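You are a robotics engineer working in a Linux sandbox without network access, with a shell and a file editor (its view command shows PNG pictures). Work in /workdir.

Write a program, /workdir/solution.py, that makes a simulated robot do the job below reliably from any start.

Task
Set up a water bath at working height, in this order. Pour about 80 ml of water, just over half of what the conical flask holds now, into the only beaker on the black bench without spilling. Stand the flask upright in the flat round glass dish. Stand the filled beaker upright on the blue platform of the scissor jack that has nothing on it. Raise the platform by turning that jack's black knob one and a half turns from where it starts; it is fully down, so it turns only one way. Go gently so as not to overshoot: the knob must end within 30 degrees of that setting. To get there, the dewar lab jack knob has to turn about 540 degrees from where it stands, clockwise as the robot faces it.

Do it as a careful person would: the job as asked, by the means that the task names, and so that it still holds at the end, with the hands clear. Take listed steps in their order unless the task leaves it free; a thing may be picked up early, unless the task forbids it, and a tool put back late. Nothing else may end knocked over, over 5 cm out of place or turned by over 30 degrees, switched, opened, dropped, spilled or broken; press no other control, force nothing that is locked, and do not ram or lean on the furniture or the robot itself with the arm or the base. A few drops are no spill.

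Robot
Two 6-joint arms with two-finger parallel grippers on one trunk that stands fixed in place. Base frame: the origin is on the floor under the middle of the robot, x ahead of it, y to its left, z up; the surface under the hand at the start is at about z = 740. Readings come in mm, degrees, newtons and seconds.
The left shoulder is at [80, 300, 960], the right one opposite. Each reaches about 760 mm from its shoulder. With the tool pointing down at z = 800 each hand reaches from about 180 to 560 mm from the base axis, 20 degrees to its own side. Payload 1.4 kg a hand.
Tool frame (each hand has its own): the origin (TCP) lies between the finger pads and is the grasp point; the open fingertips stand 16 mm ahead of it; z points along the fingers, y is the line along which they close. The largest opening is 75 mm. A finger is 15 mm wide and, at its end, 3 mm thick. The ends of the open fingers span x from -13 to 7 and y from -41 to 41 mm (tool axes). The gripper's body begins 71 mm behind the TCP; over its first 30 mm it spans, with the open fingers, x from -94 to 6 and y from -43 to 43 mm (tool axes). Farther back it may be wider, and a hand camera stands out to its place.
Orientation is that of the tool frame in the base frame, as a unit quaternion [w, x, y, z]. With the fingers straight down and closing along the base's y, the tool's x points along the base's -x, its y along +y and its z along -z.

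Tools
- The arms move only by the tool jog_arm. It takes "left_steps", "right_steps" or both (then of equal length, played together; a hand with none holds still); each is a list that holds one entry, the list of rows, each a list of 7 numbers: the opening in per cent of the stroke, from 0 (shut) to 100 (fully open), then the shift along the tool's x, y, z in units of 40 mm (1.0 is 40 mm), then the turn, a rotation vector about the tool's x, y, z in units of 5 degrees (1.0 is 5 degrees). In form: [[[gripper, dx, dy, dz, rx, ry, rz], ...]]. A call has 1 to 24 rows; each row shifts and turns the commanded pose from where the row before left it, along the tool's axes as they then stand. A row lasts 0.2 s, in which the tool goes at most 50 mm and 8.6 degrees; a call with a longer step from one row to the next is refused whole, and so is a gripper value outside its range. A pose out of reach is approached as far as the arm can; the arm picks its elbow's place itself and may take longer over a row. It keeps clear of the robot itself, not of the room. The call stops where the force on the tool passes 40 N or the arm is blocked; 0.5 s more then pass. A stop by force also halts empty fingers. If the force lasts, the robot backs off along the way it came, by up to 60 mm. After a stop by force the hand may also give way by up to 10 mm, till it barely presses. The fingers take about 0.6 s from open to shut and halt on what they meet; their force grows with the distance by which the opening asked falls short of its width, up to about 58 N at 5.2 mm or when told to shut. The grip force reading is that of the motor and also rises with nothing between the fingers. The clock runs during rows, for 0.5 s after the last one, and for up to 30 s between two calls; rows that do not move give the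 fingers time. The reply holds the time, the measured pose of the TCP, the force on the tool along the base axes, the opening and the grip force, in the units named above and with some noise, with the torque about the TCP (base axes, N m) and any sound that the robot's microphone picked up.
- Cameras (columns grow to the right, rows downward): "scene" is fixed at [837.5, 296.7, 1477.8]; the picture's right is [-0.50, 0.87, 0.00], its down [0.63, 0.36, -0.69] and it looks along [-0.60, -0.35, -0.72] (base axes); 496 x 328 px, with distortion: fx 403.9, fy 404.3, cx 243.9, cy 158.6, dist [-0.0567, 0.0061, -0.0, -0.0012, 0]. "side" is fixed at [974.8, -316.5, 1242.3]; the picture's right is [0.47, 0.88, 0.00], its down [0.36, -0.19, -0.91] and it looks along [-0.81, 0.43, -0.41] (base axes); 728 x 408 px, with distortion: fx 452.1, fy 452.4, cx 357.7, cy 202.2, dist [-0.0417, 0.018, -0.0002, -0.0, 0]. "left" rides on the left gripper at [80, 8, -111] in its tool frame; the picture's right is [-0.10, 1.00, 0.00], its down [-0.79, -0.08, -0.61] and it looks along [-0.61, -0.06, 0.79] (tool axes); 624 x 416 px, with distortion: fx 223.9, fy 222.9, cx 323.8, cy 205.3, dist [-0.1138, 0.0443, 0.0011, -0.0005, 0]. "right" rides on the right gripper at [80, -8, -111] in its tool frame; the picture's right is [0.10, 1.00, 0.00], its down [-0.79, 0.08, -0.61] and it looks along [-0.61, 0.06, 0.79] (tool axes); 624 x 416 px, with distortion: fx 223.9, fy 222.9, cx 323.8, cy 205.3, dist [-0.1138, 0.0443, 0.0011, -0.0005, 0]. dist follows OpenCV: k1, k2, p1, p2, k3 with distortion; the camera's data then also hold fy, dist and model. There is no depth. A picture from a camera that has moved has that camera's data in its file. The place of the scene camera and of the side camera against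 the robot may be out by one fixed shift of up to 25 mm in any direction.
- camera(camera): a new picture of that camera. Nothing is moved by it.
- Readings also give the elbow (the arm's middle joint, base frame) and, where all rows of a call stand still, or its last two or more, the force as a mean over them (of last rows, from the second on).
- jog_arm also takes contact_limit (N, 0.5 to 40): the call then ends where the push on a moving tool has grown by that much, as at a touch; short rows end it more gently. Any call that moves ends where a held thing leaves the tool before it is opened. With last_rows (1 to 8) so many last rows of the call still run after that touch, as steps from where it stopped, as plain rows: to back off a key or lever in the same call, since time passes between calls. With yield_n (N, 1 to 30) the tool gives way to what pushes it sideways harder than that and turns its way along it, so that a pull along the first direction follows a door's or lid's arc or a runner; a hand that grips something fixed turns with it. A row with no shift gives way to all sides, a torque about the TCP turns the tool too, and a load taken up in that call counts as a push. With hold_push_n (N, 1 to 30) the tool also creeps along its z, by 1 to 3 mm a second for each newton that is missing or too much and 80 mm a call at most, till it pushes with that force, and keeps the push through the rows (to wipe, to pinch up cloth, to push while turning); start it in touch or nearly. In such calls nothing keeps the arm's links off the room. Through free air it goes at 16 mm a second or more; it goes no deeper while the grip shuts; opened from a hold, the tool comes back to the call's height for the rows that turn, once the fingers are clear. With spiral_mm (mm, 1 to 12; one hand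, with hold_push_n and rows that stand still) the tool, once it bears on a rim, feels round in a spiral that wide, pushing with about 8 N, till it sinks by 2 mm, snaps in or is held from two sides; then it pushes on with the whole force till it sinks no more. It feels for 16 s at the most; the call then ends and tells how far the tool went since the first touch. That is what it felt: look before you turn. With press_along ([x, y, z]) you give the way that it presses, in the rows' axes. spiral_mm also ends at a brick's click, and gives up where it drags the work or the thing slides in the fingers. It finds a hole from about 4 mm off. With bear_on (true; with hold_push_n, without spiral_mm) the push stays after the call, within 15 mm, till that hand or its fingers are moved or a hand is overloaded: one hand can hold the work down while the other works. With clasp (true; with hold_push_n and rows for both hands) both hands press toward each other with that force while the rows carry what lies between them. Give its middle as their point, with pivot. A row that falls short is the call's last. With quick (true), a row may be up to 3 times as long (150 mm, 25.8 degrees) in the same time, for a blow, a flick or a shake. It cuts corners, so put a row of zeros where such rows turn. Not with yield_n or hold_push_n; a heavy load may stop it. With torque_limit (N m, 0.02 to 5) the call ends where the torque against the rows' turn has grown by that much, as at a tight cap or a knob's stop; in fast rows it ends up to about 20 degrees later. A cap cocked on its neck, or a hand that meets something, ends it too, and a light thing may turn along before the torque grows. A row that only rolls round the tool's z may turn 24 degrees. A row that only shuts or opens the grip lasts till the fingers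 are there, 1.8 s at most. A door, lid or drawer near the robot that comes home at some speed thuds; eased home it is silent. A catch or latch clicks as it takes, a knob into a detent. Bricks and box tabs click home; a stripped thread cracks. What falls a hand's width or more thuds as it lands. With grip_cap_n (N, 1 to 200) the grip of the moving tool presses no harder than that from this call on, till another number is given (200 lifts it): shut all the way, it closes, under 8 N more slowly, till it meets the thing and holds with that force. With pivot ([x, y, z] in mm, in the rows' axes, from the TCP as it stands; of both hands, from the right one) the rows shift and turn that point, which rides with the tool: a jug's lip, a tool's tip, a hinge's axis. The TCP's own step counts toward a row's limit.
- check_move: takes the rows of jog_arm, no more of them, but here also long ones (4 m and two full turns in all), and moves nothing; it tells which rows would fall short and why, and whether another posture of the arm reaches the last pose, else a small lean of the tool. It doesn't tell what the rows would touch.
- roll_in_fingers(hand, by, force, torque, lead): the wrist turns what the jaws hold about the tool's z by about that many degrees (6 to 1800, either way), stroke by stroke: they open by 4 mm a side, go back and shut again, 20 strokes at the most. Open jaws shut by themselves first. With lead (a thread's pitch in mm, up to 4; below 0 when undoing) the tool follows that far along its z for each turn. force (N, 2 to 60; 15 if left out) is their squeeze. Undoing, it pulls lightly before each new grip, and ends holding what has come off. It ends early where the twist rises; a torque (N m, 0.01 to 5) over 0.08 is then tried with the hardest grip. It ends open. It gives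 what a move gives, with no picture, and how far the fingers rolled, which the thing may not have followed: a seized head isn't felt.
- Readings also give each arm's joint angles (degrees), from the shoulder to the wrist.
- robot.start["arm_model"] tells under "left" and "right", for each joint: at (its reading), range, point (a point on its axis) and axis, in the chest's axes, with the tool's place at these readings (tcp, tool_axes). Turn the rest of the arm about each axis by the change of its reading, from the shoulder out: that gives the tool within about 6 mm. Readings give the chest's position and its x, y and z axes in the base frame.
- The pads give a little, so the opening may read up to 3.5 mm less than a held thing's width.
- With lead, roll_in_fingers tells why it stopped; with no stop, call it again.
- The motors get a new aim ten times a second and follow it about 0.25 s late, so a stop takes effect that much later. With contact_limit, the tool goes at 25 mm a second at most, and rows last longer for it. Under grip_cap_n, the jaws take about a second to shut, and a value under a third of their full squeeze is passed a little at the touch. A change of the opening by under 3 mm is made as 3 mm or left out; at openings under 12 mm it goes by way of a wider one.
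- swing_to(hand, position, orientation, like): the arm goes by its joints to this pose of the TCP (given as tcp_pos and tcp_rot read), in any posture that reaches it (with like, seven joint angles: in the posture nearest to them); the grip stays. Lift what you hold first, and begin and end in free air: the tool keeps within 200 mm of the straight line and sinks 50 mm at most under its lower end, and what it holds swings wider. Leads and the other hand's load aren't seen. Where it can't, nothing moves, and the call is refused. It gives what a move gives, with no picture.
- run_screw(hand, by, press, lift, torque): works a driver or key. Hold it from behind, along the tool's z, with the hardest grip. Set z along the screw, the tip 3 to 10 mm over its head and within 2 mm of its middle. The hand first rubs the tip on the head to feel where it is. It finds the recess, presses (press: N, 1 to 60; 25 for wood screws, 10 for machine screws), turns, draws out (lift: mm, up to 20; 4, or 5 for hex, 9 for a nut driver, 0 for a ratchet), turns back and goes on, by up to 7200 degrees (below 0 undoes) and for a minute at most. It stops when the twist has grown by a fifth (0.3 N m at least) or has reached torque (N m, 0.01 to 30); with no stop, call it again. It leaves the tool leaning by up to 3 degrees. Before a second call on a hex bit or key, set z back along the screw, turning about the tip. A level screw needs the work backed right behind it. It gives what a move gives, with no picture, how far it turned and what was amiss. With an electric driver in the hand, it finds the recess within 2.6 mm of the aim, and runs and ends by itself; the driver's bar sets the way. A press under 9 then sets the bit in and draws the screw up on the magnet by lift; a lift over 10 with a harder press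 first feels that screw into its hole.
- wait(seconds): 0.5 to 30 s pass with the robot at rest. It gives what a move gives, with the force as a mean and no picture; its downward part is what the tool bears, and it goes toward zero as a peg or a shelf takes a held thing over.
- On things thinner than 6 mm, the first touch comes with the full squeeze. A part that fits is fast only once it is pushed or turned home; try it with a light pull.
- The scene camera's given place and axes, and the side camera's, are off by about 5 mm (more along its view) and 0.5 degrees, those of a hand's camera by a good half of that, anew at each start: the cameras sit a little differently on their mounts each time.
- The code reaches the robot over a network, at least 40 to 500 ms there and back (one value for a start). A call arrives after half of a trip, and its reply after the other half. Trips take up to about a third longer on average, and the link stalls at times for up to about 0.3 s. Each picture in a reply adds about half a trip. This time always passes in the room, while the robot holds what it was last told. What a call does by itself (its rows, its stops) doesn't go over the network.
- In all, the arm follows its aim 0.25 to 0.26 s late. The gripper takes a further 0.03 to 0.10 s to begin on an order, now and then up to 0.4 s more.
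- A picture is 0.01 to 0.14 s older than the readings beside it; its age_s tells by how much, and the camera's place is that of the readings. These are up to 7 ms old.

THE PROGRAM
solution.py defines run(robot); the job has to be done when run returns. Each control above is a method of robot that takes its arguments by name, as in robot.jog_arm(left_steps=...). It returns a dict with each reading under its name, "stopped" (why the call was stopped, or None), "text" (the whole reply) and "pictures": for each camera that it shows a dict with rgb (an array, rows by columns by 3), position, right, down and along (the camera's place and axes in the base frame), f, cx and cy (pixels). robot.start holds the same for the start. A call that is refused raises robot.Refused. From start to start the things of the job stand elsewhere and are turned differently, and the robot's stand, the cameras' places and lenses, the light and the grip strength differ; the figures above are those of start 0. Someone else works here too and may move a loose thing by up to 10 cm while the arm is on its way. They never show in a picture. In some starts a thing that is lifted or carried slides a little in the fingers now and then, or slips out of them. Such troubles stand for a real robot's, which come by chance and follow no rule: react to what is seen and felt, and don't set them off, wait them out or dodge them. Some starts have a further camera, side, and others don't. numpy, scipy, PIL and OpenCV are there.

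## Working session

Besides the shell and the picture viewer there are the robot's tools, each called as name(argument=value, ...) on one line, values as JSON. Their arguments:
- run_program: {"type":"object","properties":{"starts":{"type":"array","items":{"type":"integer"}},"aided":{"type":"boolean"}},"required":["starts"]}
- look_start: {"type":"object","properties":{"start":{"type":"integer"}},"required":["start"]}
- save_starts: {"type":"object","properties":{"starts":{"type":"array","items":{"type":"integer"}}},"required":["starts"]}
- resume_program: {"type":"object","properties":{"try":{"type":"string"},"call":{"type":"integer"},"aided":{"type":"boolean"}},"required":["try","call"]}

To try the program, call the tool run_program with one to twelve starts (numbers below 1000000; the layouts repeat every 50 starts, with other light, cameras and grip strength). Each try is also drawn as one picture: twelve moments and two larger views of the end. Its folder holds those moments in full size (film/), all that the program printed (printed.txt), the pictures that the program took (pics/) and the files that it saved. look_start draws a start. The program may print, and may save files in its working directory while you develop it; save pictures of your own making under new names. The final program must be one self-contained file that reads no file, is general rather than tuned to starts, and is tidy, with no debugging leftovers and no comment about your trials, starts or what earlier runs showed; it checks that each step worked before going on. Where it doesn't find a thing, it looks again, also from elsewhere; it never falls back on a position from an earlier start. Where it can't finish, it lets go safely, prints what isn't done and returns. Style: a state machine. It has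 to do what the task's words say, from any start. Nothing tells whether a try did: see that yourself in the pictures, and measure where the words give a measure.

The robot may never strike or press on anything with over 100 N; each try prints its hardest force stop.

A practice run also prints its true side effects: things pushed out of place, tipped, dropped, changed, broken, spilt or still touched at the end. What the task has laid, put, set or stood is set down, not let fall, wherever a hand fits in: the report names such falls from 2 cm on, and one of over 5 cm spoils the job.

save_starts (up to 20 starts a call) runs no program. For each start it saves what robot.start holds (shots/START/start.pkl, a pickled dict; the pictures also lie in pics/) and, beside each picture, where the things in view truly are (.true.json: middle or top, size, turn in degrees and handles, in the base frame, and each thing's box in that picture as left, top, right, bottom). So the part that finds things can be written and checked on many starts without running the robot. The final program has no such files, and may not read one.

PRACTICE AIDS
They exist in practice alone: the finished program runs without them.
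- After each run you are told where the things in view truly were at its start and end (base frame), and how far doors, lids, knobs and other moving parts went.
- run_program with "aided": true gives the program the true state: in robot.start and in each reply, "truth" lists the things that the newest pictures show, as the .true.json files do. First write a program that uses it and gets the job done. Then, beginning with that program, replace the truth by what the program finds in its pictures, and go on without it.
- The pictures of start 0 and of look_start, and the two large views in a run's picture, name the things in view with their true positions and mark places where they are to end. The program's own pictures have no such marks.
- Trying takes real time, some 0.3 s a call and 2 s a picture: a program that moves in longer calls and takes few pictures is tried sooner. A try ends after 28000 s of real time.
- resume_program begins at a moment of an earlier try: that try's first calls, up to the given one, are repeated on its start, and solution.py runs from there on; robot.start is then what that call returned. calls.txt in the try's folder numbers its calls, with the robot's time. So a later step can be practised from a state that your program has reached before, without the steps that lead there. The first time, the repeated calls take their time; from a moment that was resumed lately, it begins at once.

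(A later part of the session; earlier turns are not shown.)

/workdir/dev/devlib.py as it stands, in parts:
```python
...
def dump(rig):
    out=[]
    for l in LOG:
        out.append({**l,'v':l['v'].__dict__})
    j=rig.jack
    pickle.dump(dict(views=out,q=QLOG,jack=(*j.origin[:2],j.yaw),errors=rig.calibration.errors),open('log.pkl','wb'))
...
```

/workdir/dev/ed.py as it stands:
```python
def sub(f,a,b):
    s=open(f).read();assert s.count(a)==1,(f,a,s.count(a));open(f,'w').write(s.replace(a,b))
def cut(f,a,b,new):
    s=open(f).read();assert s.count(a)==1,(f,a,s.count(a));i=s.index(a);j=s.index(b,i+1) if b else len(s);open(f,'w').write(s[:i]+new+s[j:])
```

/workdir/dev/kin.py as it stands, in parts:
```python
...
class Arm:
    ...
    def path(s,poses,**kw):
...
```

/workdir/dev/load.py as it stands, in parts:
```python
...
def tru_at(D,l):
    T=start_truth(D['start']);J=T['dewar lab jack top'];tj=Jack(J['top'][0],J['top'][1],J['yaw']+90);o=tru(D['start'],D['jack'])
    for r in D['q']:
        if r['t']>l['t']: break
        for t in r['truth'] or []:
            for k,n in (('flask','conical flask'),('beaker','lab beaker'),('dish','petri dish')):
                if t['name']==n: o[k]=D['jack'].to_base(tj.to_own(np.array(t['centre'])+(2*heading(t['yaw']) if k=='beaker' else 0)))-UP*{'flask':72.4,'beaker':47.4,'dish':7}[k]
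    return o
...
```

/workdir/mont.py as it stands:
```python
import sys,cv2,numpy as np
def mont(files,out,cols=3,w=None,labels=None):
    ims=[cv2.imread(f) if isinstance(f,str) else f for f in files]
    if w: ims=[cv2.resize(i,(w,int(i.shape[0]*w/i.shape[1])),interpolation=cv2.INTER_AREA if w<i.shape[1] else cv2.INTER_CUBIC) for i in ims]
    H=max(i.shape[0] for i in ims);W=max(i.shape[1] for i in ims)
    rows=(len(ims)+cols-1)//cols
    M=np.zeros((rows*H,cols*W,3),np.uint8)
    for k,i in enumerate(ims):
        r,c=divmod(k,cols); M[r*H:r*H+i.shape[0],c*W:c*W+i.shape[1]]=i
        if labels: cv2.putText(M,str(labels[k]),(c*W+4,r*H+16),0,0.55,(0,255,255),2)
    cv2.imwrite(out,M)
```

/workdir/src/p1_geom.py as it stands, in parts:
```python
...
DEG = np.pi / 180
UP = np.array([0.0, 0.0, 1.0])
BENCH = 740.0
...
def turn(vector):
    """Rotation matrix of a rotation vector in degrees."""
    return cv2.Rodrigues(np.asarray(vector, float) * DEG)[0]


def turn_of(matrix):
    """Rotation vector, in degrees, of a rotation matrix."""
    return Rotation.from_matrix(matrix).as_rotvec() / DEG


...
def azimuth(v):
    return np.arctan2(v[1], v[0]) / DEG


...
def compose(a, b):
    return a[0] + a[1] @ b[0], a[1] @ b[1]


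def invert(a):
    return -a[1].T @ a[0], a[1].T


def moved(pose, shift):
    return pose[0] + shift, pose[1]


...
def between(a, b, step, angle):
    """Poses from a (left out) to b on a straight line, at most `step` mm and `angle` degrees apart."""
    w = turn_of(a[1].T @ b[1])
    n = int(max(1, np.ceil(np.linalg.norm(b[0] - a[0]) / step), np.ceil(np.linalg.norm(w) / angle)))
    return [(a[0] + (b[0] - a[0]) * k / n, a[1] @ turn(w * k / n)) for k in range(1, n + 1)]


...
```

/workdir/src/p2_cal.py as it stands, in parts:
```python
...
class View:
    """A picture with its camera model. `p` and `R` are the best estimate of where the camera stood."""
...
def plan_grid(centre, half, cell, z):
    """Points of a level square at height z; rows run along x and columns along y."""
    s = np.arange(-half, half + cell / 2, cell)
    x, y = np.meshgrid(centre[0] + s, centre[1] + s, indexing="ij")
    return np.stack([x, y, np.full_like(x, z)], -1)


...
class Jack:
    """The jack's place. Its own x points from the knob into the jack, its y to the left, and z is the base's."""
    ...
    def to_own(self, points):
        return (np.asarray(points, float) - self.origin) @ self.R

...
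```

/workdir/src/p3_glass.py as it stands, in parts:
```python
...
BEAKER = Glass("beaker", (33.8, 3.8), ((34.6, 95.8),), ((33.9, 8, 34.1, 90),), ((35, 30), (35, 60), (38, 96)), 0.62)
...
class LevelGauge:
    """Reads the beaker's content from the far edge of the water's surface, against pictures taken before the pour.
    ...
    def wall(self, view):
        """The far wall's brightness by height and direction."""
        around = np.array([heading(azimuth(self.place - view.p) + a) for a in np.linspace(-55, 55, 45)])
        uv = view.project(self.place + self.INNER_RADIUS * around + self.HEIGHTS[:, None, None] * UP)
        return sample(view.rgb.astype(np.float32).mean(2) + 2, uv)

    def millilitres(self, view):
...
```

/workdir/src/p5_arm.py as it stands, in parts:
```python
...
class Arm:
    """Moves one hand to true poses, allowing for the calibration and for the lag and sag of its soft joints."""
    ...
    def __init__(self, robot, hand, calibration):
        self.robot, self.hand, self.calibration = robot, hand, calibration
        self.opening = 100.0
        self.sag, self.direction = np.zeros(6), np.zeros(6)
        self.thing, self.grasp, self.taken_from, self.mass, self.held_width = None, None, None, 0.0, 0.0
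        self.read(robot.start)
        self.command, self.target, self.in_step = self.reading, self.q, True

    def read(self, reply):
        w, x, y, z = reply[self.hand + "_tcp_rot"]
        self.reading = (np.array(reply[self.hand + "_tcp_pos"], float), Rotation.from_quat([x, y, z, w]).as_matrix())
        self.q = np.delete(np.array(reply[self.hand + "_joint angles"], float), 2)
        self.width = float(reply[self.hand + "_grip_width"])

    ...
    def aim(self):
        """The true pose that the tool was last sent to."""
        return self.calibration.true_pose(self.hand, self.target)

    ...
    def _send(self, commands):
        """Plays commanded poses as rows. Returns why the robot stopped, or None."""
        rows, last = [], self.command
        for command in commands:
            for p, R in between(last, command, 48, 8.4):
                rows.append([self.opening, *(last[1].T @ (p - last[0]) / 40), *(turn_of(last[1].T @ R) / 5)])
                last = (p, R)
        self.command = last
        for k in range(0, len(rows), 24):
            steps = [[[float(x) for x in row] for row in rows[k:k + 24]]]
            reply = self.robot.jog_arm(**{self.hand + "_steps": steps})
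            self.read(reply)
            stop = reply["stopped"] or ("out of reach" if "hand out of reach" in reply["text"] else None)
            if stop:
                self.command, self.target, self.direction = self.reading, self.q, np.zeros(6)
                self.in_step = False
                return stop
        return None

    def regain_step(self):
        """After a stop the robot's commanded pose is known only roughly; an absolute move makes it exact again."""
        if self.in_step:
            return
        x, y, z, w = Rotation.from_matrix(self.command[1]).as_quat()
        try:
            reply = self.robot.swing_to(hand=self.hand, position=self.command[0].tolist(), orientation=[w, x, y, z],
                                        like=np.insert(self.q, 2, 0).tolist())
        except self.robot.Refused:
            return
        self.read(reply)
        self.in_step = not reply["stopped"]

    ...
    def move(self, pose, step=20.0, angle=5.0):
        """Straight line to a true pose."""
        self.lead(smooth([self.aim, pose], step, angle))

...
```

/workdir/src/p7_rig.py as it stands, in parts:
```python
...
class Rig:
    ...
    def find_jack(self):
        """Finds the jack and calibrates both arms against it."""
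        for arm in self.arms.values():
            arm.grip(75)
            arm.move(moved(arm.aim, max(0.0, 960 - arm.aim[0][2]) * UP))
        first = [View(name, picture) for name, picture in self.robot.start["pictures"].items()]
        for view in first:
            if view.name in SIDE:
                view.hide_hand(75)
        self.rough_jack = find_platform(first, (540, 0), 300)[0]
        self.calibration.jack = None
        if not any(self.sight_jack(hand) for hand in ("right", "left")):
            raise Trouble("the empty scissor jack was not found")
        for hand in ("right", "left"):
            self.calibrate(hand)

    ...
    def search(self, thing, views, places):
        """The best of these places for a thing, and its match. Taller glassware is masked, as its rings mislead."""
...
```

```bash
cd /workdir; cat > dev/rowfit.py <<'EOF'
exec(open('/workdir/dev/load.py').read())
ROWS=pickle.load(open(sys.argv[1],'rb'))
def Q(q): return Rotation.from_quat([*q[1:],q[0]]).as_matrix()
def quat(w,n):
    q=Rotation.from_rotvec(w*DEG).as_quat().round(n);return Rotation.from_quat(q).as_matrix()
M={'exact':lambda w:turn(w),'deg2':lambda w:turn(w.round(2)),'deg1':lambda w:turn(w.round(1)),'rad4':lambda w:turn((w*DEG).round(4)/DEG),'rad3':lambda w:turn((w*DEG).round(3)/DEG),'q4':lambda w:quat(w,4),'q5':lambda w:quat(w,5),'q3':lambda w:quat(w,3),'u3':lambda w:turn((w/5).round(3)*5),
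 'eul2':lambda w:Rotation.from_euler('xyz',Rotation.from_rotvec(w*DEG).as_euler('xyz',degrees=True).round(2),degrees=True).as_matrix()}
for name,f in M.items():
    p=None;out=[]
    for i,(tag,rows,pos,rot,q) in enumerate(ROWS):
        if tag=='swing':
            if p is not None: out.append(last)
            p,R=np.array(rows['position']),Q(rows['orientation']);continue
        if p is None: continue
        for r in rows:
            r=np.array(r);d=r[1:4]*40
            p=p+R@(d if name=='exact' else d.round(1));R=R@f(r[4:]*5)
        last=(np.linalg.norm(np.array(pos)-p),np.linalg.norm(turn_of(R.T@Q(rot))))
    print(name.ljust(6),' '.join('%5.1f/%4.2f'%o for o in out))
EOF
python3 dev/rowfit.py runs/042_start1/rows.pkl
```

```text
exact    5.2/0.44   1.6/0.48   0.9/0.24   6.1/0.77   5.2/0.86   8.9/2.86
deg2     1.0/0.49   2.0/0.55   1.1/0.29   2.2/0.83   2.7/0.60   1.9/0.46
deg1     1.0/0.60   2.0/0.68   1.1/2.45   2.1/0.96   6.1/3.26   7.7/10.23
rad4     1.0/0.43   2.0/0.48   1.1/0.42   2.2/0.76   3.0/0.69   2.0/3.15
rad3     1.0/0.44   2.0/0.48   1.1/2.42   2.2/0.77   3.5/1.33   0.8/8.73
q4       1.0/0.48   2.0/0.54   1.1/0.40   2.2/0.82   3.0/0.87   2.4/3.98
q5       1.0/0.44   2.0/0.48   1.1/0.25   2.2/0.77   3.1/0.83   2.2/2.93
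q3       1.0/0.65   2.0/0.71   1.1/2.45   2.1/0.99   2.3/5.59   8.6/13.28
u3       1.0/0.43   2.0/0.48   1.1/0.23   2.2/0.77   3.1/0.96   2.6/3.60
eul2     1.0/0.48   2.0/0.55   1.1/0.29   2.2/0.83   2.7/0.93   2.7/2.26
```

```bash
cd /workdir; cat > /tmp/ed3.py <<'EOF'
import sys; sys.path.insert(0,'/workdir/dev')
from ed import *
f='src/p5_arm.py'
cut(f,'        """Plays commanded poses as rows.','        for k in range(0, len(rows), 24):','''        """Plays commanded poses as rows, rounded as the robot rounds them. Returns why it stopped, or None."""
        rows = []
        for command in commands:
            for pose in between(self.command, command, 48, 8.4):
                shift, axes = compose(invert(self.command), pose)
                shift, twist = shift.round(1), turn_of(axes).round(2)
                rows.append([self.opening, *(shift / 40), *(twist / 5)])
                self.command = compose(self.command, (shift, turn(twist)))
''')
sub(f,"self.reading, self.q, True","self.reading, self.q, False")
sub(f,'"""After a stop the robot\'s commanded pose is known only roughly; an absolute move makes it exact again."""','"""At first and after a stop the commanded pose is known only roughly; an absolute move makes it exact."""')
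f='src/p7_rig.py'
sub(f,"            arm.move(moved(arm.aim, max(0.0, 960 - arm.aim[0][2]) * UP))\n","            arm.move(moved(arm.aim, max(0.0, 960 - arm.aim[0][2]) * UP))\n            arm.regain_step()\n")
EOF
python3 /tmp/ed3.py
cat >> dev/dry_extra.py <<'EOF'
Arm.regain_step=lambda s:None
EOF
cat > dev/gcache.py <<'EOF'
exec(open('/workdir/dev/load.py').read())
C=pickle.load(open('/workdir/dev/gauge.pkl','rb')) if os.path.exists('/workdir/dev/gauge.pkl') else {}
for d in sorted(sum([glob.glob('/workdir/runs/%s_start*'%r) for r in sys.argv[1:]],[])):
    n=os.path.basename(d)
    if n in C or not os.path.exists(d+'/log.pkl'): continue
    D=pickle.load(open(d+'/log.pkl','rb'));D['jack']=Jack(*D['jack']);D['start']=int(n.split('start')[1])
    V=[];
    for l in D['views']:
        if l['tag'].endswith('fill') and l['thing'] is None: V.append(l)
        elif V and 'fill' not in l['tag']: break
    if len(V)<5: continue
    for l in V:
        v=View.__new__(View);v.__dict__.update(l['v']);l['v']=v;v.rgb=cv2.imdecode(v.rgb,1);v.free=np.unpackbits(v.free).reshape(v.rgb.shape[:2])>0
    P=tru_at(D,V[0])['beaker'];P[2]=BENCH
    place,m=BEAKER.search([l['v'] for l in V[:2]],plan_grid(P,12,2,BENCH).reshape(-1,3))
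    g=LevelGauge([l['v'] for l in V[:2]],place,0)
    Q=[r for r in D['q'] if r['grasp'] is not None and 'fill' in r['tag']]
    rec=[]
    for l in V:
        q=[r for r in Q if r['t']<=l['t']][-1];t=[t['tilt'] for t in l['truth'] or [] if t['name']=='conical flask']
        rec.append(dict(wall=g.wall(l['v']).astype(np.float32),t=l['t'],true=t[0] if t else np.nan,tilt=np.arccos(compose(q['pose'],q['grasp'])[1][2,2])/DEG,cmd=np.arccos(compose(q['aim'],q['grasp'])[1][2,2])/DEG,ml=g.millilitres(l['v'])))
        l['v'].layers={}
    C[n]=dict(rec=rec,floor=g.floor,own=D['jack'].to_own(place),az=azimuth(place-V[0]['v'].p)-D['jack'].yaw);print(n,len(rec),round(m,2),round(rec[-1]['ml']),C[n]['own'].round(),round(C[n]['az']),flush=True)
    del D,V
pickle.dump(C,open('/workdir/dev/gauge.pkl','wb'))
EOF
OMP_NUM_THREADS=1 python3 dev/gcache.py '03[2-9]' 040 041 | awk '{printf "%s | ", $0} NR%3==0 {print ""}'
```

```text
032_start108 25 0.84 81 [-164.  220.  740.] -74 | 032_start115 25 1.0 80 [-171.  -96.  740.] -39 | 032_start127 34 0.99 78 [-166. -101.  740.] 14 | 
032_start137 34 1.04 83 [-95. 194. 740.] -101 | 033_start110 25 0.91 83 [-180.  231.  740.] -74 | 033_start111 29 1.08 78 [-73. 224. 740.] -74 | 
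033_start112 21 0.92 78 [-107.  226.  740.] -87 | 033_start127 33 0.99 78 [-169. -103.  740.] 15 | 034_start113 27 0.98 81 [-147.  160.  740.] -74 | 
034_start114 25 1.04 81 [-132.  197.  740.] -91 | 034_start116 24 1.0 82 [-110.  200.  740.] -94 | 034_start117 29 1.06 85 [-186.  120.  740.] -108 | 
035_start118 23 0.9 80 [-190.  243.  740.] -78 | 035_start119 14 0.55 100 [-166.  103.  740.] -30 | 035_start120 26 0.92 78 [-124.  201.  740.] -59 | 
035_start121 28 1.1 80 [-167.  140.  740.] -111 | 035_start122 19 0.99 76 [-119.  213.  740.] -94 | 035_start123 29 0.86 78 [-68. 175. 740.] -78 | 
036_start116 26 1.01 79 [-94. 220. 740.] -76 | 036_start119 22 0.95 78 [-164.  235.  740.] -31 | 036_start121 25 1.11 81 [-167.  141.  740.] -111 | 
036_start127 23 0.94 76 [-195.  184.  740.] -29 | 037_start110 23 0.89 78 [-179.  231.  740.] -74 | 037_start111 27 1.09 74 [-73. 224. 740.] -73 | 
037_start114 10 1.07 27 [-206.  166.  740.] -99 | 037_start118 10 0.92 35 [-188.  244.  740.] -77 | 038_start110 24 0.89 83 [-179.  231.  740.] -73 | 
038_start111 32 1.09 78 [-72. 224. 740.] -73 | 038_start114 10 1.06 32 [-206.  167.  740.] -99 | 038_start118 10 0.88 32 [-188.  243.  740.] -77 | 
039_start119 25 0.94 76 [-167.  178.  740.] -37 | 039_start124 30 1.06 82 [-163.   83.  740.] -92 | 039_start125 27 1.09 83 [-191.  139.  740.] -113 | 
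039_start126 26 0.96 78 [-104.  212.  740.] -80 | 039_start128 28 0.97 79 [-148.  258.  740.] -82 | 039_start129 28 1.08 90 [-189.  158.  740.] -87 | 
040_start130 23 0.96 84 [-145.  143.  740.] -99 | 040_start132 30 0.84 82 [ -6. 200. 740.] -72 | 040_start133 24 0.93 77 [-21. 175. 740.] -76 | 
040_start134 24 1.06 80 [-183.  155.  740.] -92 | 040_start135 25 0.99 78 [-47. 238. 740.] -83 | 040_start136 21 0.85 84 [-142.  227.  740.] -88 | 
041_start138 28 0.95 81 [-109.  256.  740.] -82 | 041_start139 25 1.05 80 [-154.  135.  740.] -115 | 041_start140 76 1.03 67 [-202.  162.  740.] -117 | 
041_start141 22 1.03 76 [-120.  246.  740.] -69 | 041_start142 24 0.98 78 [-151.  202.  740.] -68 | 041_start143 25 1.07 81 [-102.  256.  740.] -67 | 
```

```bash
cd /workdir && ls src dev && wc -l src/*.py && cat build.sh
```

```text
dev:
cal0.pkl
cal1.pkl
cam.py
devlib.py
devlib_old.py
drift.py
dry.py
dry_extra.py
e1.py
e10.py
e11.py
e2.py
e3.py
e4.py
e5.py
e6.py
e7.py
e8.py
e9.py
ed.py
f.py
f1.py
f2.py
f3.py
g1.py
gauge.pkl
gcache.py
gv.py
h1.py
h2.py
h3.py
h4.py
h5.py
h6.py
jk.py
k.py
k1.py
k2.py
k3.py
kin.py
load.py
log.py
mv.py
pf.py
pv.py
q.py
q2.py
q3.py
rowfit.py
s.py
slip.py
sp.py
src_013
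src_020
src_025
src_027
src_031
src_032
src_035
src_039
sum.py
sunk.py
t1.py
t10.py
t11.py
t12.py
t13.py
t14.py
t15.py
t16.py
t17.py
t18.py
t19.py
t2.py
t20.py
t21.py
t22.py
t23.py
t24.py
t25.py
t26.py
t27.py
t28.py
t29.py
t3.py
t30.py
t4.py
t5.py
t6.py
t7.py
t8.py
t9.py
tmp.py
trace.py
w.py
z.py

src:
p1_geom.py
p2_cal.py
p3_glass.py
p4_knob.py
p5_arm.py
p6_plan.py
p7_rig.py
p8_hands.py
p9_job.py
  177 src/p1_geom.py
  296 src/p2_cal.py
  142 src/p3_glass.py
   26 src/p4_knob.py
  170 src/p5_arm.py
  126 src/p6_plan.py
  260 src/p7_rig.py
  242 src/p8_hands.py
  459 src/p9_job.py
 1898 total
#!/bin/bash
# build.sh [experiment]   (no arg = final; 'log' = full job with logging)
cd /workdir
if [ -n "$1" ]; then cat src/p[1-9]*.py dev/devlib.py dev/trace.py dev/$1.py > solution.py; else cat src/p*.py > solution.py; fi
python3 -m py_compile solution.py
```

```bash
cd /workdir && cat src/p9_job.py
```

```text
# ---------------------------------------------------------------- the job

WANTED_ML, WANTED_TURN = 80.0, 540.0
FLASK_KG, BEAKER_KG = 0.26, 0.09  # as they stand at the start
POURING_DIPS, FLASK_DIPS, BEAKER_DIPS = (15, 25, 40), (55, 40, 70), (35, 45)
POISED = (55.0, 62.0)  # tilt and extra height at which the flask arrives over the beaker
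BRIMMING, STEEPEST = 70.0, 104.0  # tilts between which the water runs
POUR_SWEEP = ((96.0, 0.0), POISED, (80.0, 0.0), (55.0, 0.0), (68.0, 0.0))
PINCH_RADIUS = 27.0  # from the knob's axis to the TCP
LONGEST_STROKE = 35.0  # well under the angle from lobe to lobe, so that the lobes tell how far the knob has followed
SEEKING = np.array([(-4.5, 0, 0), (0, 4, 0), (4, 0, 0), (0, -4, 0), (-3, -1, 0), (2.5, 0, 0)])  # mm from the dish's middle


def pouring(beaker, way, grasp, tilt, higher=0.0):
    """The tool's pose with the flask's lip over the beaker, tipped toward the azimuth way[0] and spun by way[1]."""
    az, spin = way
    tip = turn(tilt * heading(az + 90))
    above_rim = np.interp(tilt, (50, 60, 70, 80, 90), (64, 49, 38, 30, 26)) + higher
    lip = beaker + (BEAKER.height + above_rim) * UP + 2 * heading(az)
    return compose((lip - tip @ (145 * UP + 16 * heading(az)), tip @ rot_z(az + spin)), invert(grasp))


def at_knob(jack, angle, side, turned, radius):
    """Tool pose with the fingers on the knob's two faces, `angle` degrees from straight above toward the jack's left."""
    outward = jack.R @ rot_x(-angle)[:, 2]
    closing = side * jack.R[:, 0]
    centre = jack.to_base([KNOB_X, 0, KNOB_Z + KNOB_RISE * turned])
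    return centre + radius * outward, np.c_[np.cross(outward, closing), closing, -outward]


class Job(Hands):
    """A state machine: each state does one step, checks it, and returns the state that follows."""

    MOST_STATES, MOST_TROUBLES = 80, 10

    def __init__(self, robot):
        super().__init__(robot)
        self.pourer, self.pouring_dip = "right", POURING_DIPS[0]
        self.poured, self.dish_offset = 0.0, np.zeros(3)
        self.turned, self.unseen_turn, self.first_phase = 0.0, 0.0, None
        self.open_steps = [("pouring 80 ml into the beaker", self.arrange, [FLASK, BEAKER, DISH]),
                           ("standing the flask in the dish", self.stand_flask, [FLASK, BEAKER, DISH]),
                           ("standing the beaker on the jack", self.stand_beaker, [BEAKER]),
                           ("turning the knob", self.turn_knob, [])]

    @property
    def helper(self):
        return OTHER[self.pourer]

    def run(self):
        state, troubles = self.prepare, 0
        for _ in range(self.MOST_STATES):
            try:
                state = state()
            except (Trouble, self.robot.Refused) as trouble:
                print("Trouble:", trouble)
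                state, troubles = self.recover, troubles + 1
            if state is None or troubles == self.MOST_TROUBLES:
                break
        self.withdraw()
        for name, *_ in self.open_steps:
            print("Not done:", name)

    # ---- states

    def prepare(self):
        self.find_jack()
        self.survey([FLASK, BEAKER, DISH])
        self.pourer = "left" if self.jack.to_own(self.places[FLASK])[1] > 0 else "right"
        return self.next_step

    def next_step(self):
        return self.open_steps[0][1] if self.open_steps else None

    def step_done(self):
        del self.open_steps[0]
        return self.next_step

    def recover(self):
        """Frees the hands and takes stock of the bench again."""
        if self.calibration.jack is None:
            return self.prepare
        for hand in SIDE:
            self.free_hand(hand)
        for hand in SIDE:
            self.park(hand)
        loose = self.open_steps[0][2]
        if loose and all(self.places.get(thing, BENCH * UP)[2] == BENCH for thing in loose):
            self.survey(loose)
        return self.next_step

    def arrange(self):
        """Sees that the beaker stands where the flask can be tipped over it."""
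        self.pourer, self.pouring_dip, _ = self.plan_transfer(FLASK, [self.places[FLASK]], [self.pourer, self.helper], POURING_DIPS)
        grasp, place = nominal_grasp(FLASK, self.pouring_dip), self.locate(BEAKER, self.helper)
        if place[2] == BENCH and self.plan_pour(place, grasp, 9):
            return self.pour
        hand, dip, _ = self.plan_transfer(BEAKER, [place], [self.helper], BEAKER_DIPS)
        for needed in (14, 9):
            for spot in self.spare_places(hand, BEAKER, nominal_grasp(BEAKER, dip), place, needed):
                if self.plan_pour(spot, grasp, needed):
                    self.take(hand, BEAKER, dip, BEAKER_KG + self.poured / 1000)
                    self.stand(hand, spot)
                    self.locate(BEAKER, hand)
                    return self.pour
        raise Trouble("there is no place to pour")

    def pour(self):
        arm, watcher = self.arms[self.pourer], self.arms[self.helper]
        if arm.thing is None:
            self.take(self.pourer, FLASK, self.pouring_dip, FLASK_KG - self.poured / 1000)
        known = self.places[BEAKER]
        plan = self.plan_pour(known, arm.grasp, 9) or self.plan_pour(known, arm.grasp, 3)
        if not plan:
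            return self.put_flask_back
        way, watch = plan
        self.go(self.helper, watch)
        self.carry(self.pourer, pouring(known, way, arm.grasp, *POISED))
        if self.follow_tipped_flask(self.pourer, self.check_grip(self.pourer)):
            raise Trouble("the flask has turned in the fingers")
        beaker = self.spot(BEAKER, watcher.look())
        if beaker is None or apart(beaker, known) > 8:
            self.locate(BEAKER, self.helper)
            return self.pour
        self.places[BEAKER] = beaker
        try:
            filled = self.fill(beaker, way)
        finally:
            self.tip_to(beaker, way, POISED[0], 2.5)
            arm.move(pouring(beaker, way, arm.grasp, *POISED), 12)
            self.follow_tipped_flask(self.pourer, arm.look())
        if not filled:
            return self.pour
        self.step_done()
        return self.put_flask_back

    def put_flask_back(self):
        """Stands the flask where it can be taken again with steep fingers."""
        steep = nominal_grasp(FLASK, FLASK_DIPS[0])
        self.put_back(self.pourer, lambda place: self.plan_grip(self.pourer, FLASK, place, steep)[1] > 6)
        return self.next_step

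    def stand_flask(self):
        """Takes the flask anew with steep fingers, so that the camera shows its foot, and feels it into the dish."""
        self.park(self.helper)
        if FLASK in self.leans:
            return self.lift_flask_off
        if self.places[FLASK][2] == BENCH + IN_DISH:
            return self.check_flask
        dish = self.locate(DISH, self.pourer)
        hand, dip, _ = self.plan_transfer(FLASK, [dish + IN_DISH * UP], [self.pourer, self.helper], FLASK_DIPS)
        self.take(hand, FLASK, dip, FLASK_KG - self.poured / 1000)
        self.seat_flask(hand, self.aim_at_dish(hand))
        return self.check_flask

    def lift_flask_off(self):
        """Moves a flask that sits badly from the dish to the bench, where it can be taken straight again."""
        hand, dip, _ = self.plan_transfer(FLASK, [self.places[FLASK]], [self.pourer], FLASK_DIPS)
        self.take(hand, FLASK, dip, FLASK_KG - self.poured / 1000)
        return self.put_flask_back

    def check_flask(self):
        foot = self.places[FLASK]
        views = list(filter(None, [self.look_at(self.pourer, foot + 40 * UP, swing, 45, 260) for swing in (-25, 30)]))
        match, place, lean = FLASK.fit_lean(views, foot)
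        if match < FLASK.threshold:
            self.places[FLASK] = at_height(foot, BENCH)
            raise Trouble("the flask is not seen in the dish")
        dish, match = DISH.search(views, plan_grid(place, 60, 3.0, BENCH).reshape(-1, 3))
        beside = match > DISH.threshold and apart(dish, place) > 14
        if beside or np.linalg.norm(lean) > 5:
            self.places[FLASK], self.leans[FLASK] = place, lean
            self.places[DISH] = dish if beside else self.places[DISH]
            self.dish_offset += 0 if beside else 4 * unit(np.cross(lean, UP))
            raise Trouble("the flask does not sit in the dish")
        self.park(self.pourer)
        return self.step_done

    def stand_beaker(self):
        if self.well_on_platform(self.locate(BEAKER, self.helper)):
            return self.check_beaker
        toward = unit(at_height(arm_root(self.helper) - self.jack.origin, 0))
        goals = [at_height(self.jack.origin + offset * toward, PLATE_TOP) for offset in (0, 15, 30)]
        hand, dip, goal = self.plan_transfer(BEAKER, goals, [self.helper, self.pourer], BEAKER_DIPS)
        self.take(hand, BEAKER, dip, BEAKER_KG + self.poured / 1000)
        self.stand(hand, goal)
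        return self.check_beaker

    def check_beaker(self):
        for hand, swing in itertools.product((self.helper, self.pourer), (0, 30)):
            view = self.look_at(hand, self.places[BEAKER] + 30 * UP, swing, 45, 260)
            place = view and self.spot(BEAKER, view)
            if place is not None and self.well_on_platform(place):
                return self.step_done
        raise Trouble("the beaker is not seen on the platform")

    def well_on_platform(self, place):
        return place[2] == PLATE_TOP and (abs(self.jack.to_own(place)[:2]) < PLATE_HALF - BEAKER.radius - 10).all()

    def turn_knob(self):
        for hand in SIDE:
            self.park(hand)
        hand, side, first, last = self.plan_strokes()
        watcher, watch = self.plan_knob_view(hand, side, first, last)
        self.arms[hand].grip(34)
        for _ in range(int(1.3 * WANTED_TURN / (first - last)) + 6):
            self.go(watcher, watch)
            self.read_knob(self.arms[watcher])
            left = WANTED_TURN - self.turned
            if abs(left) < 8:
                return self.step_done
            stroke, middle = left / np.ceil(abs(left) / (first - last)), (first + last) / 2
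            self.stroke(hand, side, middle + stroke / 2, middle - stroke / 2)
        raise Trouble("the knob does not follow the hand")

    def withdraw(self):
        """Leaves both hands empty and clear, as far as that can be done safely."""
        for action, hand in itertools.product((self.free_hand, self.park) if self.open_steps else (self.park,), SIDE):
            try:
                action(hand)
            except (Trouble, self.robot.Refused) as trouble:
                print("Trouble:", trouble)

    # ---- pouring

    def plan_pour(self, beaker, grasp, needed):
        """A way of tipping the flask over a beaker, and a pose to watch it from, with this margin; or None.

        Tipped sideways, the flask cannot sink about the pads; tipped forward, its stream misses the lower finger.
        """
        hand, arm = self.pourer, self.arms[self.pourer]
        room = self.room(hand, [FLASK, BEAKER], PARKED)
        room.posts.append((beaker, 27, BENCH + 80))
        bearing, load = azimuth(beaker - arm_root(hand)), balls_at(FLASK.balls(), grasp)
        spins = np.array([61, 53]) - 0.4 * dip_of(grasp)
        ways = [(bearing + side * a, -side * spin) for spin in spins for a in range(50, 141, 10) for side in (1, -1)]
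        sweeps = [[pouring(beaker, way, grasp, *stage) for stage in POUR_SWEEP] for way in ways]
        margins = np.array([self.margin(hand, sweep, room, 35, load, needed) for sweep in sweeps])
        for i in np.argsort(-np.minimum(margins, 15), kind="stable")[:8]:
            if margins[i] > needed:
                watch = self.plan_watch(beaker, np.array([np.vstack([
                    arm_balls(arm, arm.joints(pose), 35), balls_at(load, pose)]) for pose in sweeps[i]]))
                if watch is not None:
                    return ways[i], watch
        return None

    def plan_watch(self, beaker, swept):
        """A pose from which the helper's camera sees the water rise, clear of the pouring arm's sweep; or None."""
        hand, point = self.helper, beaker + 25 * UP
        room = self.room(hand, [BEAKER])
        room.posts.append((beaker, BEAKER.radius, BENCH + BEAKER.height))
        room.other_arm = np.vstack([room.other_arm, *swept])
        sight = Room(self.jack, other_arm=np.vstack(swept[[0, 2]]))
        options = []
        for az in azimuth(beaker - arm_root(hand)) + np.arange(-90, 91, 15):
            behind = np.array([[*(beaker + d * heading(az + a) + 2 * UP), 0] for d in (60, 105) for a in (-15, 15)])
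            backdrop = min(sight.gaps(behind, False).min(), 0) / 2
            options += [(distance / 20 + abs(roll) / 20 + elevation / 4 - backdrop, az, elevation, distance, 25, roll)
                        for elevation in (28, 36) for distance in (240, 280, 320) for roll in (0, -40, 40)]
        for _, *option in sorted(options):
            pose = look_pose(hand, point, *option)
            if self.margin(hand, [pose], room, enough=8) > 8:
                eye = pose[0] + pose[1] @ CAMERA_PLACE[hand]
                line = np.array([[*(point + (eye - point) * t), 15] for t in np.linspace(0.2, 0.9, 8)])
                if sight.gaps(line, False).min() > 0:
                    return pose
        return None

    def tip_to(self, beaker, way, tilt, pace):
        """Tips the flask about its lip, by `pace` degrees a row."""
        arm = self.arms[self.pourer]
        now = np.arccos(compose(arm.aim, arm.grasp)[1][2, 2]) / DEG
        stations = [pouring(beaker, way, arm.grasp, t) for t in np.linspace(now, tilt, int(abs(tilt - now) / 5) + 2)]
        arm.lead(smooth([arm.aim] + stations, 4 * pace, pace))

    def fill(self, beaker, way):
        """Tips the flask little by little until the beaker holds enough. Returns False if the beaker is lost to view."""
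        arm, watcher = self.arms[self.pourer], self.arms[self.helper]
        tilt = BRIMMING
        self.tip_to(beaker, way, tilt, 2.5)
        arm.settle(tolerance=3)
        views = [watcher.glance() for _ in range(2)]
        place, match = BEAKER.refine(views, beaker)
        gauge = LevelGauge(views, place, self.poured)

        def read(pause, count):
            self.robot.wait(seconds=pause)
            views = [watcher.glance() for _ in range(count)]
            content = float(np.median([gauge.millilitres(view) for view in views]))
            if BEAKER.refine(views[-1:], place)[1] < 0.55 * BEAKER.threshold or content > self.poured + 50:
                return False
            self.poured, arm.mass = content, FLASK_KG - content / 1000
            return True

        while match > 0.7 * BEAKER.threshold and tilt < STEEPEST:
            tilt += 1.8 if self.poured == 0 else np.clip((WANTED_ML - self.poured) / 25, 0.4, 1.3)
            self.tip_to(beaker, way, tilt, 0.5)
            if not read(*((1.0, 1) if self.poured < 45 else (2.5, 2))):
                return False
            if self.poured > WANTED_ML - 3:
                self.tip_to(beaker, way, tilt - 7, 1.5)
                if not read(5.0, 3):
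                    return False
                if self.poured > WANTED_ML - 5:
                    return True
        if tilt < STEEPEST:
            return False
        raise Trouble("the water does not run")

    # ---- the dish

    def plan_dish_view(self, hand):
        """A tool pose near the dish from which the camera sees it past the held flask, or None."""
        arm, dish, room = self.arms[hand], self.places[DISH], self.room(hand, other=PARKED)
        az = self.plan_grip(hand, FLASK, dish + IN_DISH * UP, arm.grasp)[0]
        if az is None:
            raise Trouble("the dish is out of reach")
        rim = dish + np.array([50 * heading(a) for a in range(0, 360, 30)])

        def poses_of(option):
            swing, ahead, aside, height = option
            pose = holding(dish + rot_z(az + swing) @ [ahead, aside, height], az + swing, arm.grasp)
            eye = pose[0] + pose[1] @ CAMERA_PLACE[hand]
            seen = (rim - eye) @ pose[1] @ CAMERA_AXES[hand]
            seen = seen[:, :2] / seen[:, 2:]
            clear = (seen[:, 1] > -0.95).all() and (seen[:, 1] < -0.1).all() and (abs(seen[:, 0]) < 1.2).all()
            return [pose] if clear and not room.hides(eye, dish) else [moved(pose, 1e4 * UP)]

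        options = [(swing, ahead, aside, height) for height in (30, 65, 100) for swing in (0, -20, 20, -45, 45)
                   for ahead in (0, -30, -60, -90, -130) for aside in (-110, 110)]
        option, margin = self.best(hand, options, poses_of, room, arm.width, arm.load_balls, 15)
        return poses_of(option)[0] if margin >= 3 else None

    def aim_at_dish(self, hand):
        """Looks at the dish and the held flask in one picture. Returns the place to aim the flask's foot at."""
        for _ in range(3):
            known, pose = self.places[DISH], self.plan_dish_view(hand)
            if pose is None:
                return known
            self.carry(hand, pose)
            dish = self.spot(DISH, self.check_grip(hand))
            if dish is None:
                break
            self.places[DISH] = dish
            if apart(dish, known) < 7:
                return dish
        raise Trouble("the dish is not where it was")

    def seat_flask(self, hand, dish):
        """Sets the foot lightly on the rim and slides it once round the middle; once it has dropped in, the dish goes along."""
        arm = self.arms[hand]
        az = self.bring(hand, dish, 32)
        seen = self.spot(DISH, self.check_grip(hand))
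        if seen is not None and apart(seen, dish) > 20:
            self.places[DISH] = seen
            raise Trouble("the dish has been moved")
        path = dish + self.dish_offset + SEEKING @ rot_z(az).T
        arm.move(holding(path[0] + (ON_RIM + 9) * UP, az, arm.grasp), 4)
        arm.settle()
        if self.touch_down(hand, path[0] + ON_RIM * UP, az) is None:
            raise Trouble("the flask finds no rim")
        for goal in path[1:]:
            for _ in range(7):
                way, press = at_height(goal - arm.load_pose[0], 0), arm.pose[0][2] - arm.aim[0][2]
                if np.linalg.norm(way) < 1.6:
                    break
                arm.lead([moved(arm.aim, 2 * unit(way) + np.clip(press - 3.5, -1, 1) * UP)])
        self.places[DISH] = at_height(arm.load_pose[0], BENCH)
        self.let_go(hand, self.places[DISH] + IN_DISH * UP)

    # ---- the knob

    def plan_strokes(self):
        """The hand, the way round it is held, and the first and last angle of a stroke amid the widest free arc."""
        def margin(hand, side, angle):
            room, least = self.room(hand, other=PARKED), np.inf
            for radius in (PINCH_RADIUS, 55, 73):
                q = self.calibration.joints_for(hand, at_knob(self.jack, angle, side, 0, radius))
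                if joint_margin(q) < 0:
                    return -1.0
                least = min(least, joint_margin(q) + 3, room.gaps(arm_balls(self.arms[hand], q, 34)[FAR_FROM_TIPS]).min())
            return least

        angles = np.arange(-50, 56, 2.5)
        margins = {way: np.array([margin(*way, angle) for angle in angles]) for way in itertools.product(SIDE, (1, -1))}
        for needed, shortest in ((8, 25), (5, 15), (2, 10)):
            runs = [(*way, angles[run.stop - 1], angles[run.start]) for way, row in margins.items()
                    for run, in ndimage.find_objects(ndimage.label(row > needed)[0])]
            runs = [run for run in runs if run[2] - run[3] >= shortest]
            if runs:
                hand, side, first, last = max(runs, key=lambda run: run[2] - run[3])
                spare = max(0.0, first - last - LONGEST_STROKE) / 2
                return hand, side, first - spare, last + spare
        raise Trouble("the knob is out of reach")

    def plan_knob_view(self, hand, side, first, last):
        """The hand and pose that see the knob's face best; the idle hand has to keep clear of the strokes."""
        arm, centre, idle_room = self.arms[hand], self.jack.to_base([KNOB_FACE, 0, KNOB_Z]), self.room(OTHER[hand])
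        idle_room.other_arm = np.vstack([arm_balls(arm, arm.joints(at_knob(self.jack, a, side, 0, r)), 34)
                                         for a in np.linspace(first, last, 6) for r in (PINCH_RADIUS, 73)])
        options = []
        for watcher, room, bonus in ((OTHER[hand], idle_room, 0.1), (hand, None, 0.0)):
            pose = self.viewpoint(watcher, centre, self.jack.yaw, 30, 230, 30, room)
            if pose is not None:
                facing = unit(centre - pose[0] - pose[1] @ CAMERA_PLACE[watcher]) @ self.jack.R[:, 0]
                options.append((facing + bonus, watcher, pose))
        if not options:
            raise Trouble("the knob cannot be seen")
        return max(options, key=lambda option: option[0])[1:]

    def read_knob(self, arm):
        """Corrects the count of degrees by where the lobes are seen: the knob has gone some or all of the hand's way."""
        arm.rest()
        phase, match = lobe_phase(arm.glance(), self.jack, KNOB_Z + KNOB_RISE * self.turned)
        if match > 0.4:
            if self.first_phase is None:
                self.first_phase = phase - self.turned
            halfway = self.turned - (self.unseen_turn / 2 if abs(self.unseen_turn) < 1.2 * LONGEST_STROKE else 0)
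            self.turned, self.unseen_turn = halfway + wrap(phase - self.first_phase - halfway, 360 / LOBES), 0.0

    def stroke(self, hand, side, first, last):
        """Pinches the knob's faces, swings the hand round its axis, and lets go."""
        arm = self.arms[hand]

        def pose(angle, radius, more=0.0):
            return at_knob(self.jack, angle, side, self.turned + more, radius)

        def angle_now():
            outward = -arm.pose[1][:, 2] @ self.jack.R
            return np.arctan2(outward[1], outward[2]) / DEG

        if self.at_the_knob(hand):
            arm.lead(smooth([arm.aim] + [pose(a, 55) for a in np.linspace(angle_now(), first, 6)], 15, 6))
        else:
            self.go(hand, pose(first, 73))
        radius = PINCH_RADIUS
        for _ in range(4):
            arm.move(pose(first, radius), 7)
            short = (pose(first, PINCH_RADIUS)[0] - arm.pose[0]) @ arm.pose[1][:, 2]
            if short < 2:
                break
            radius -= min(short, 4)
        arm.grip(0)
        if not 10 < arm.width < 24:
            raise Trouble("the fingers missed the knob")
        before = angle_now()
        try:
            arm.lead(smooth([pose(a, radius, first - a) for a in np.linspace(first, last, 13)], 10, 4))
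        finally:
            swung = 0.97 * (before - angle_now())
            self.turned, self.unseen_turn = self.turned + swung, self.unseen_turn + swung
        arm.grip(34)
        arm.move(pose(last, 55), 9)


def run(robot):
    Job(robot).run()
```

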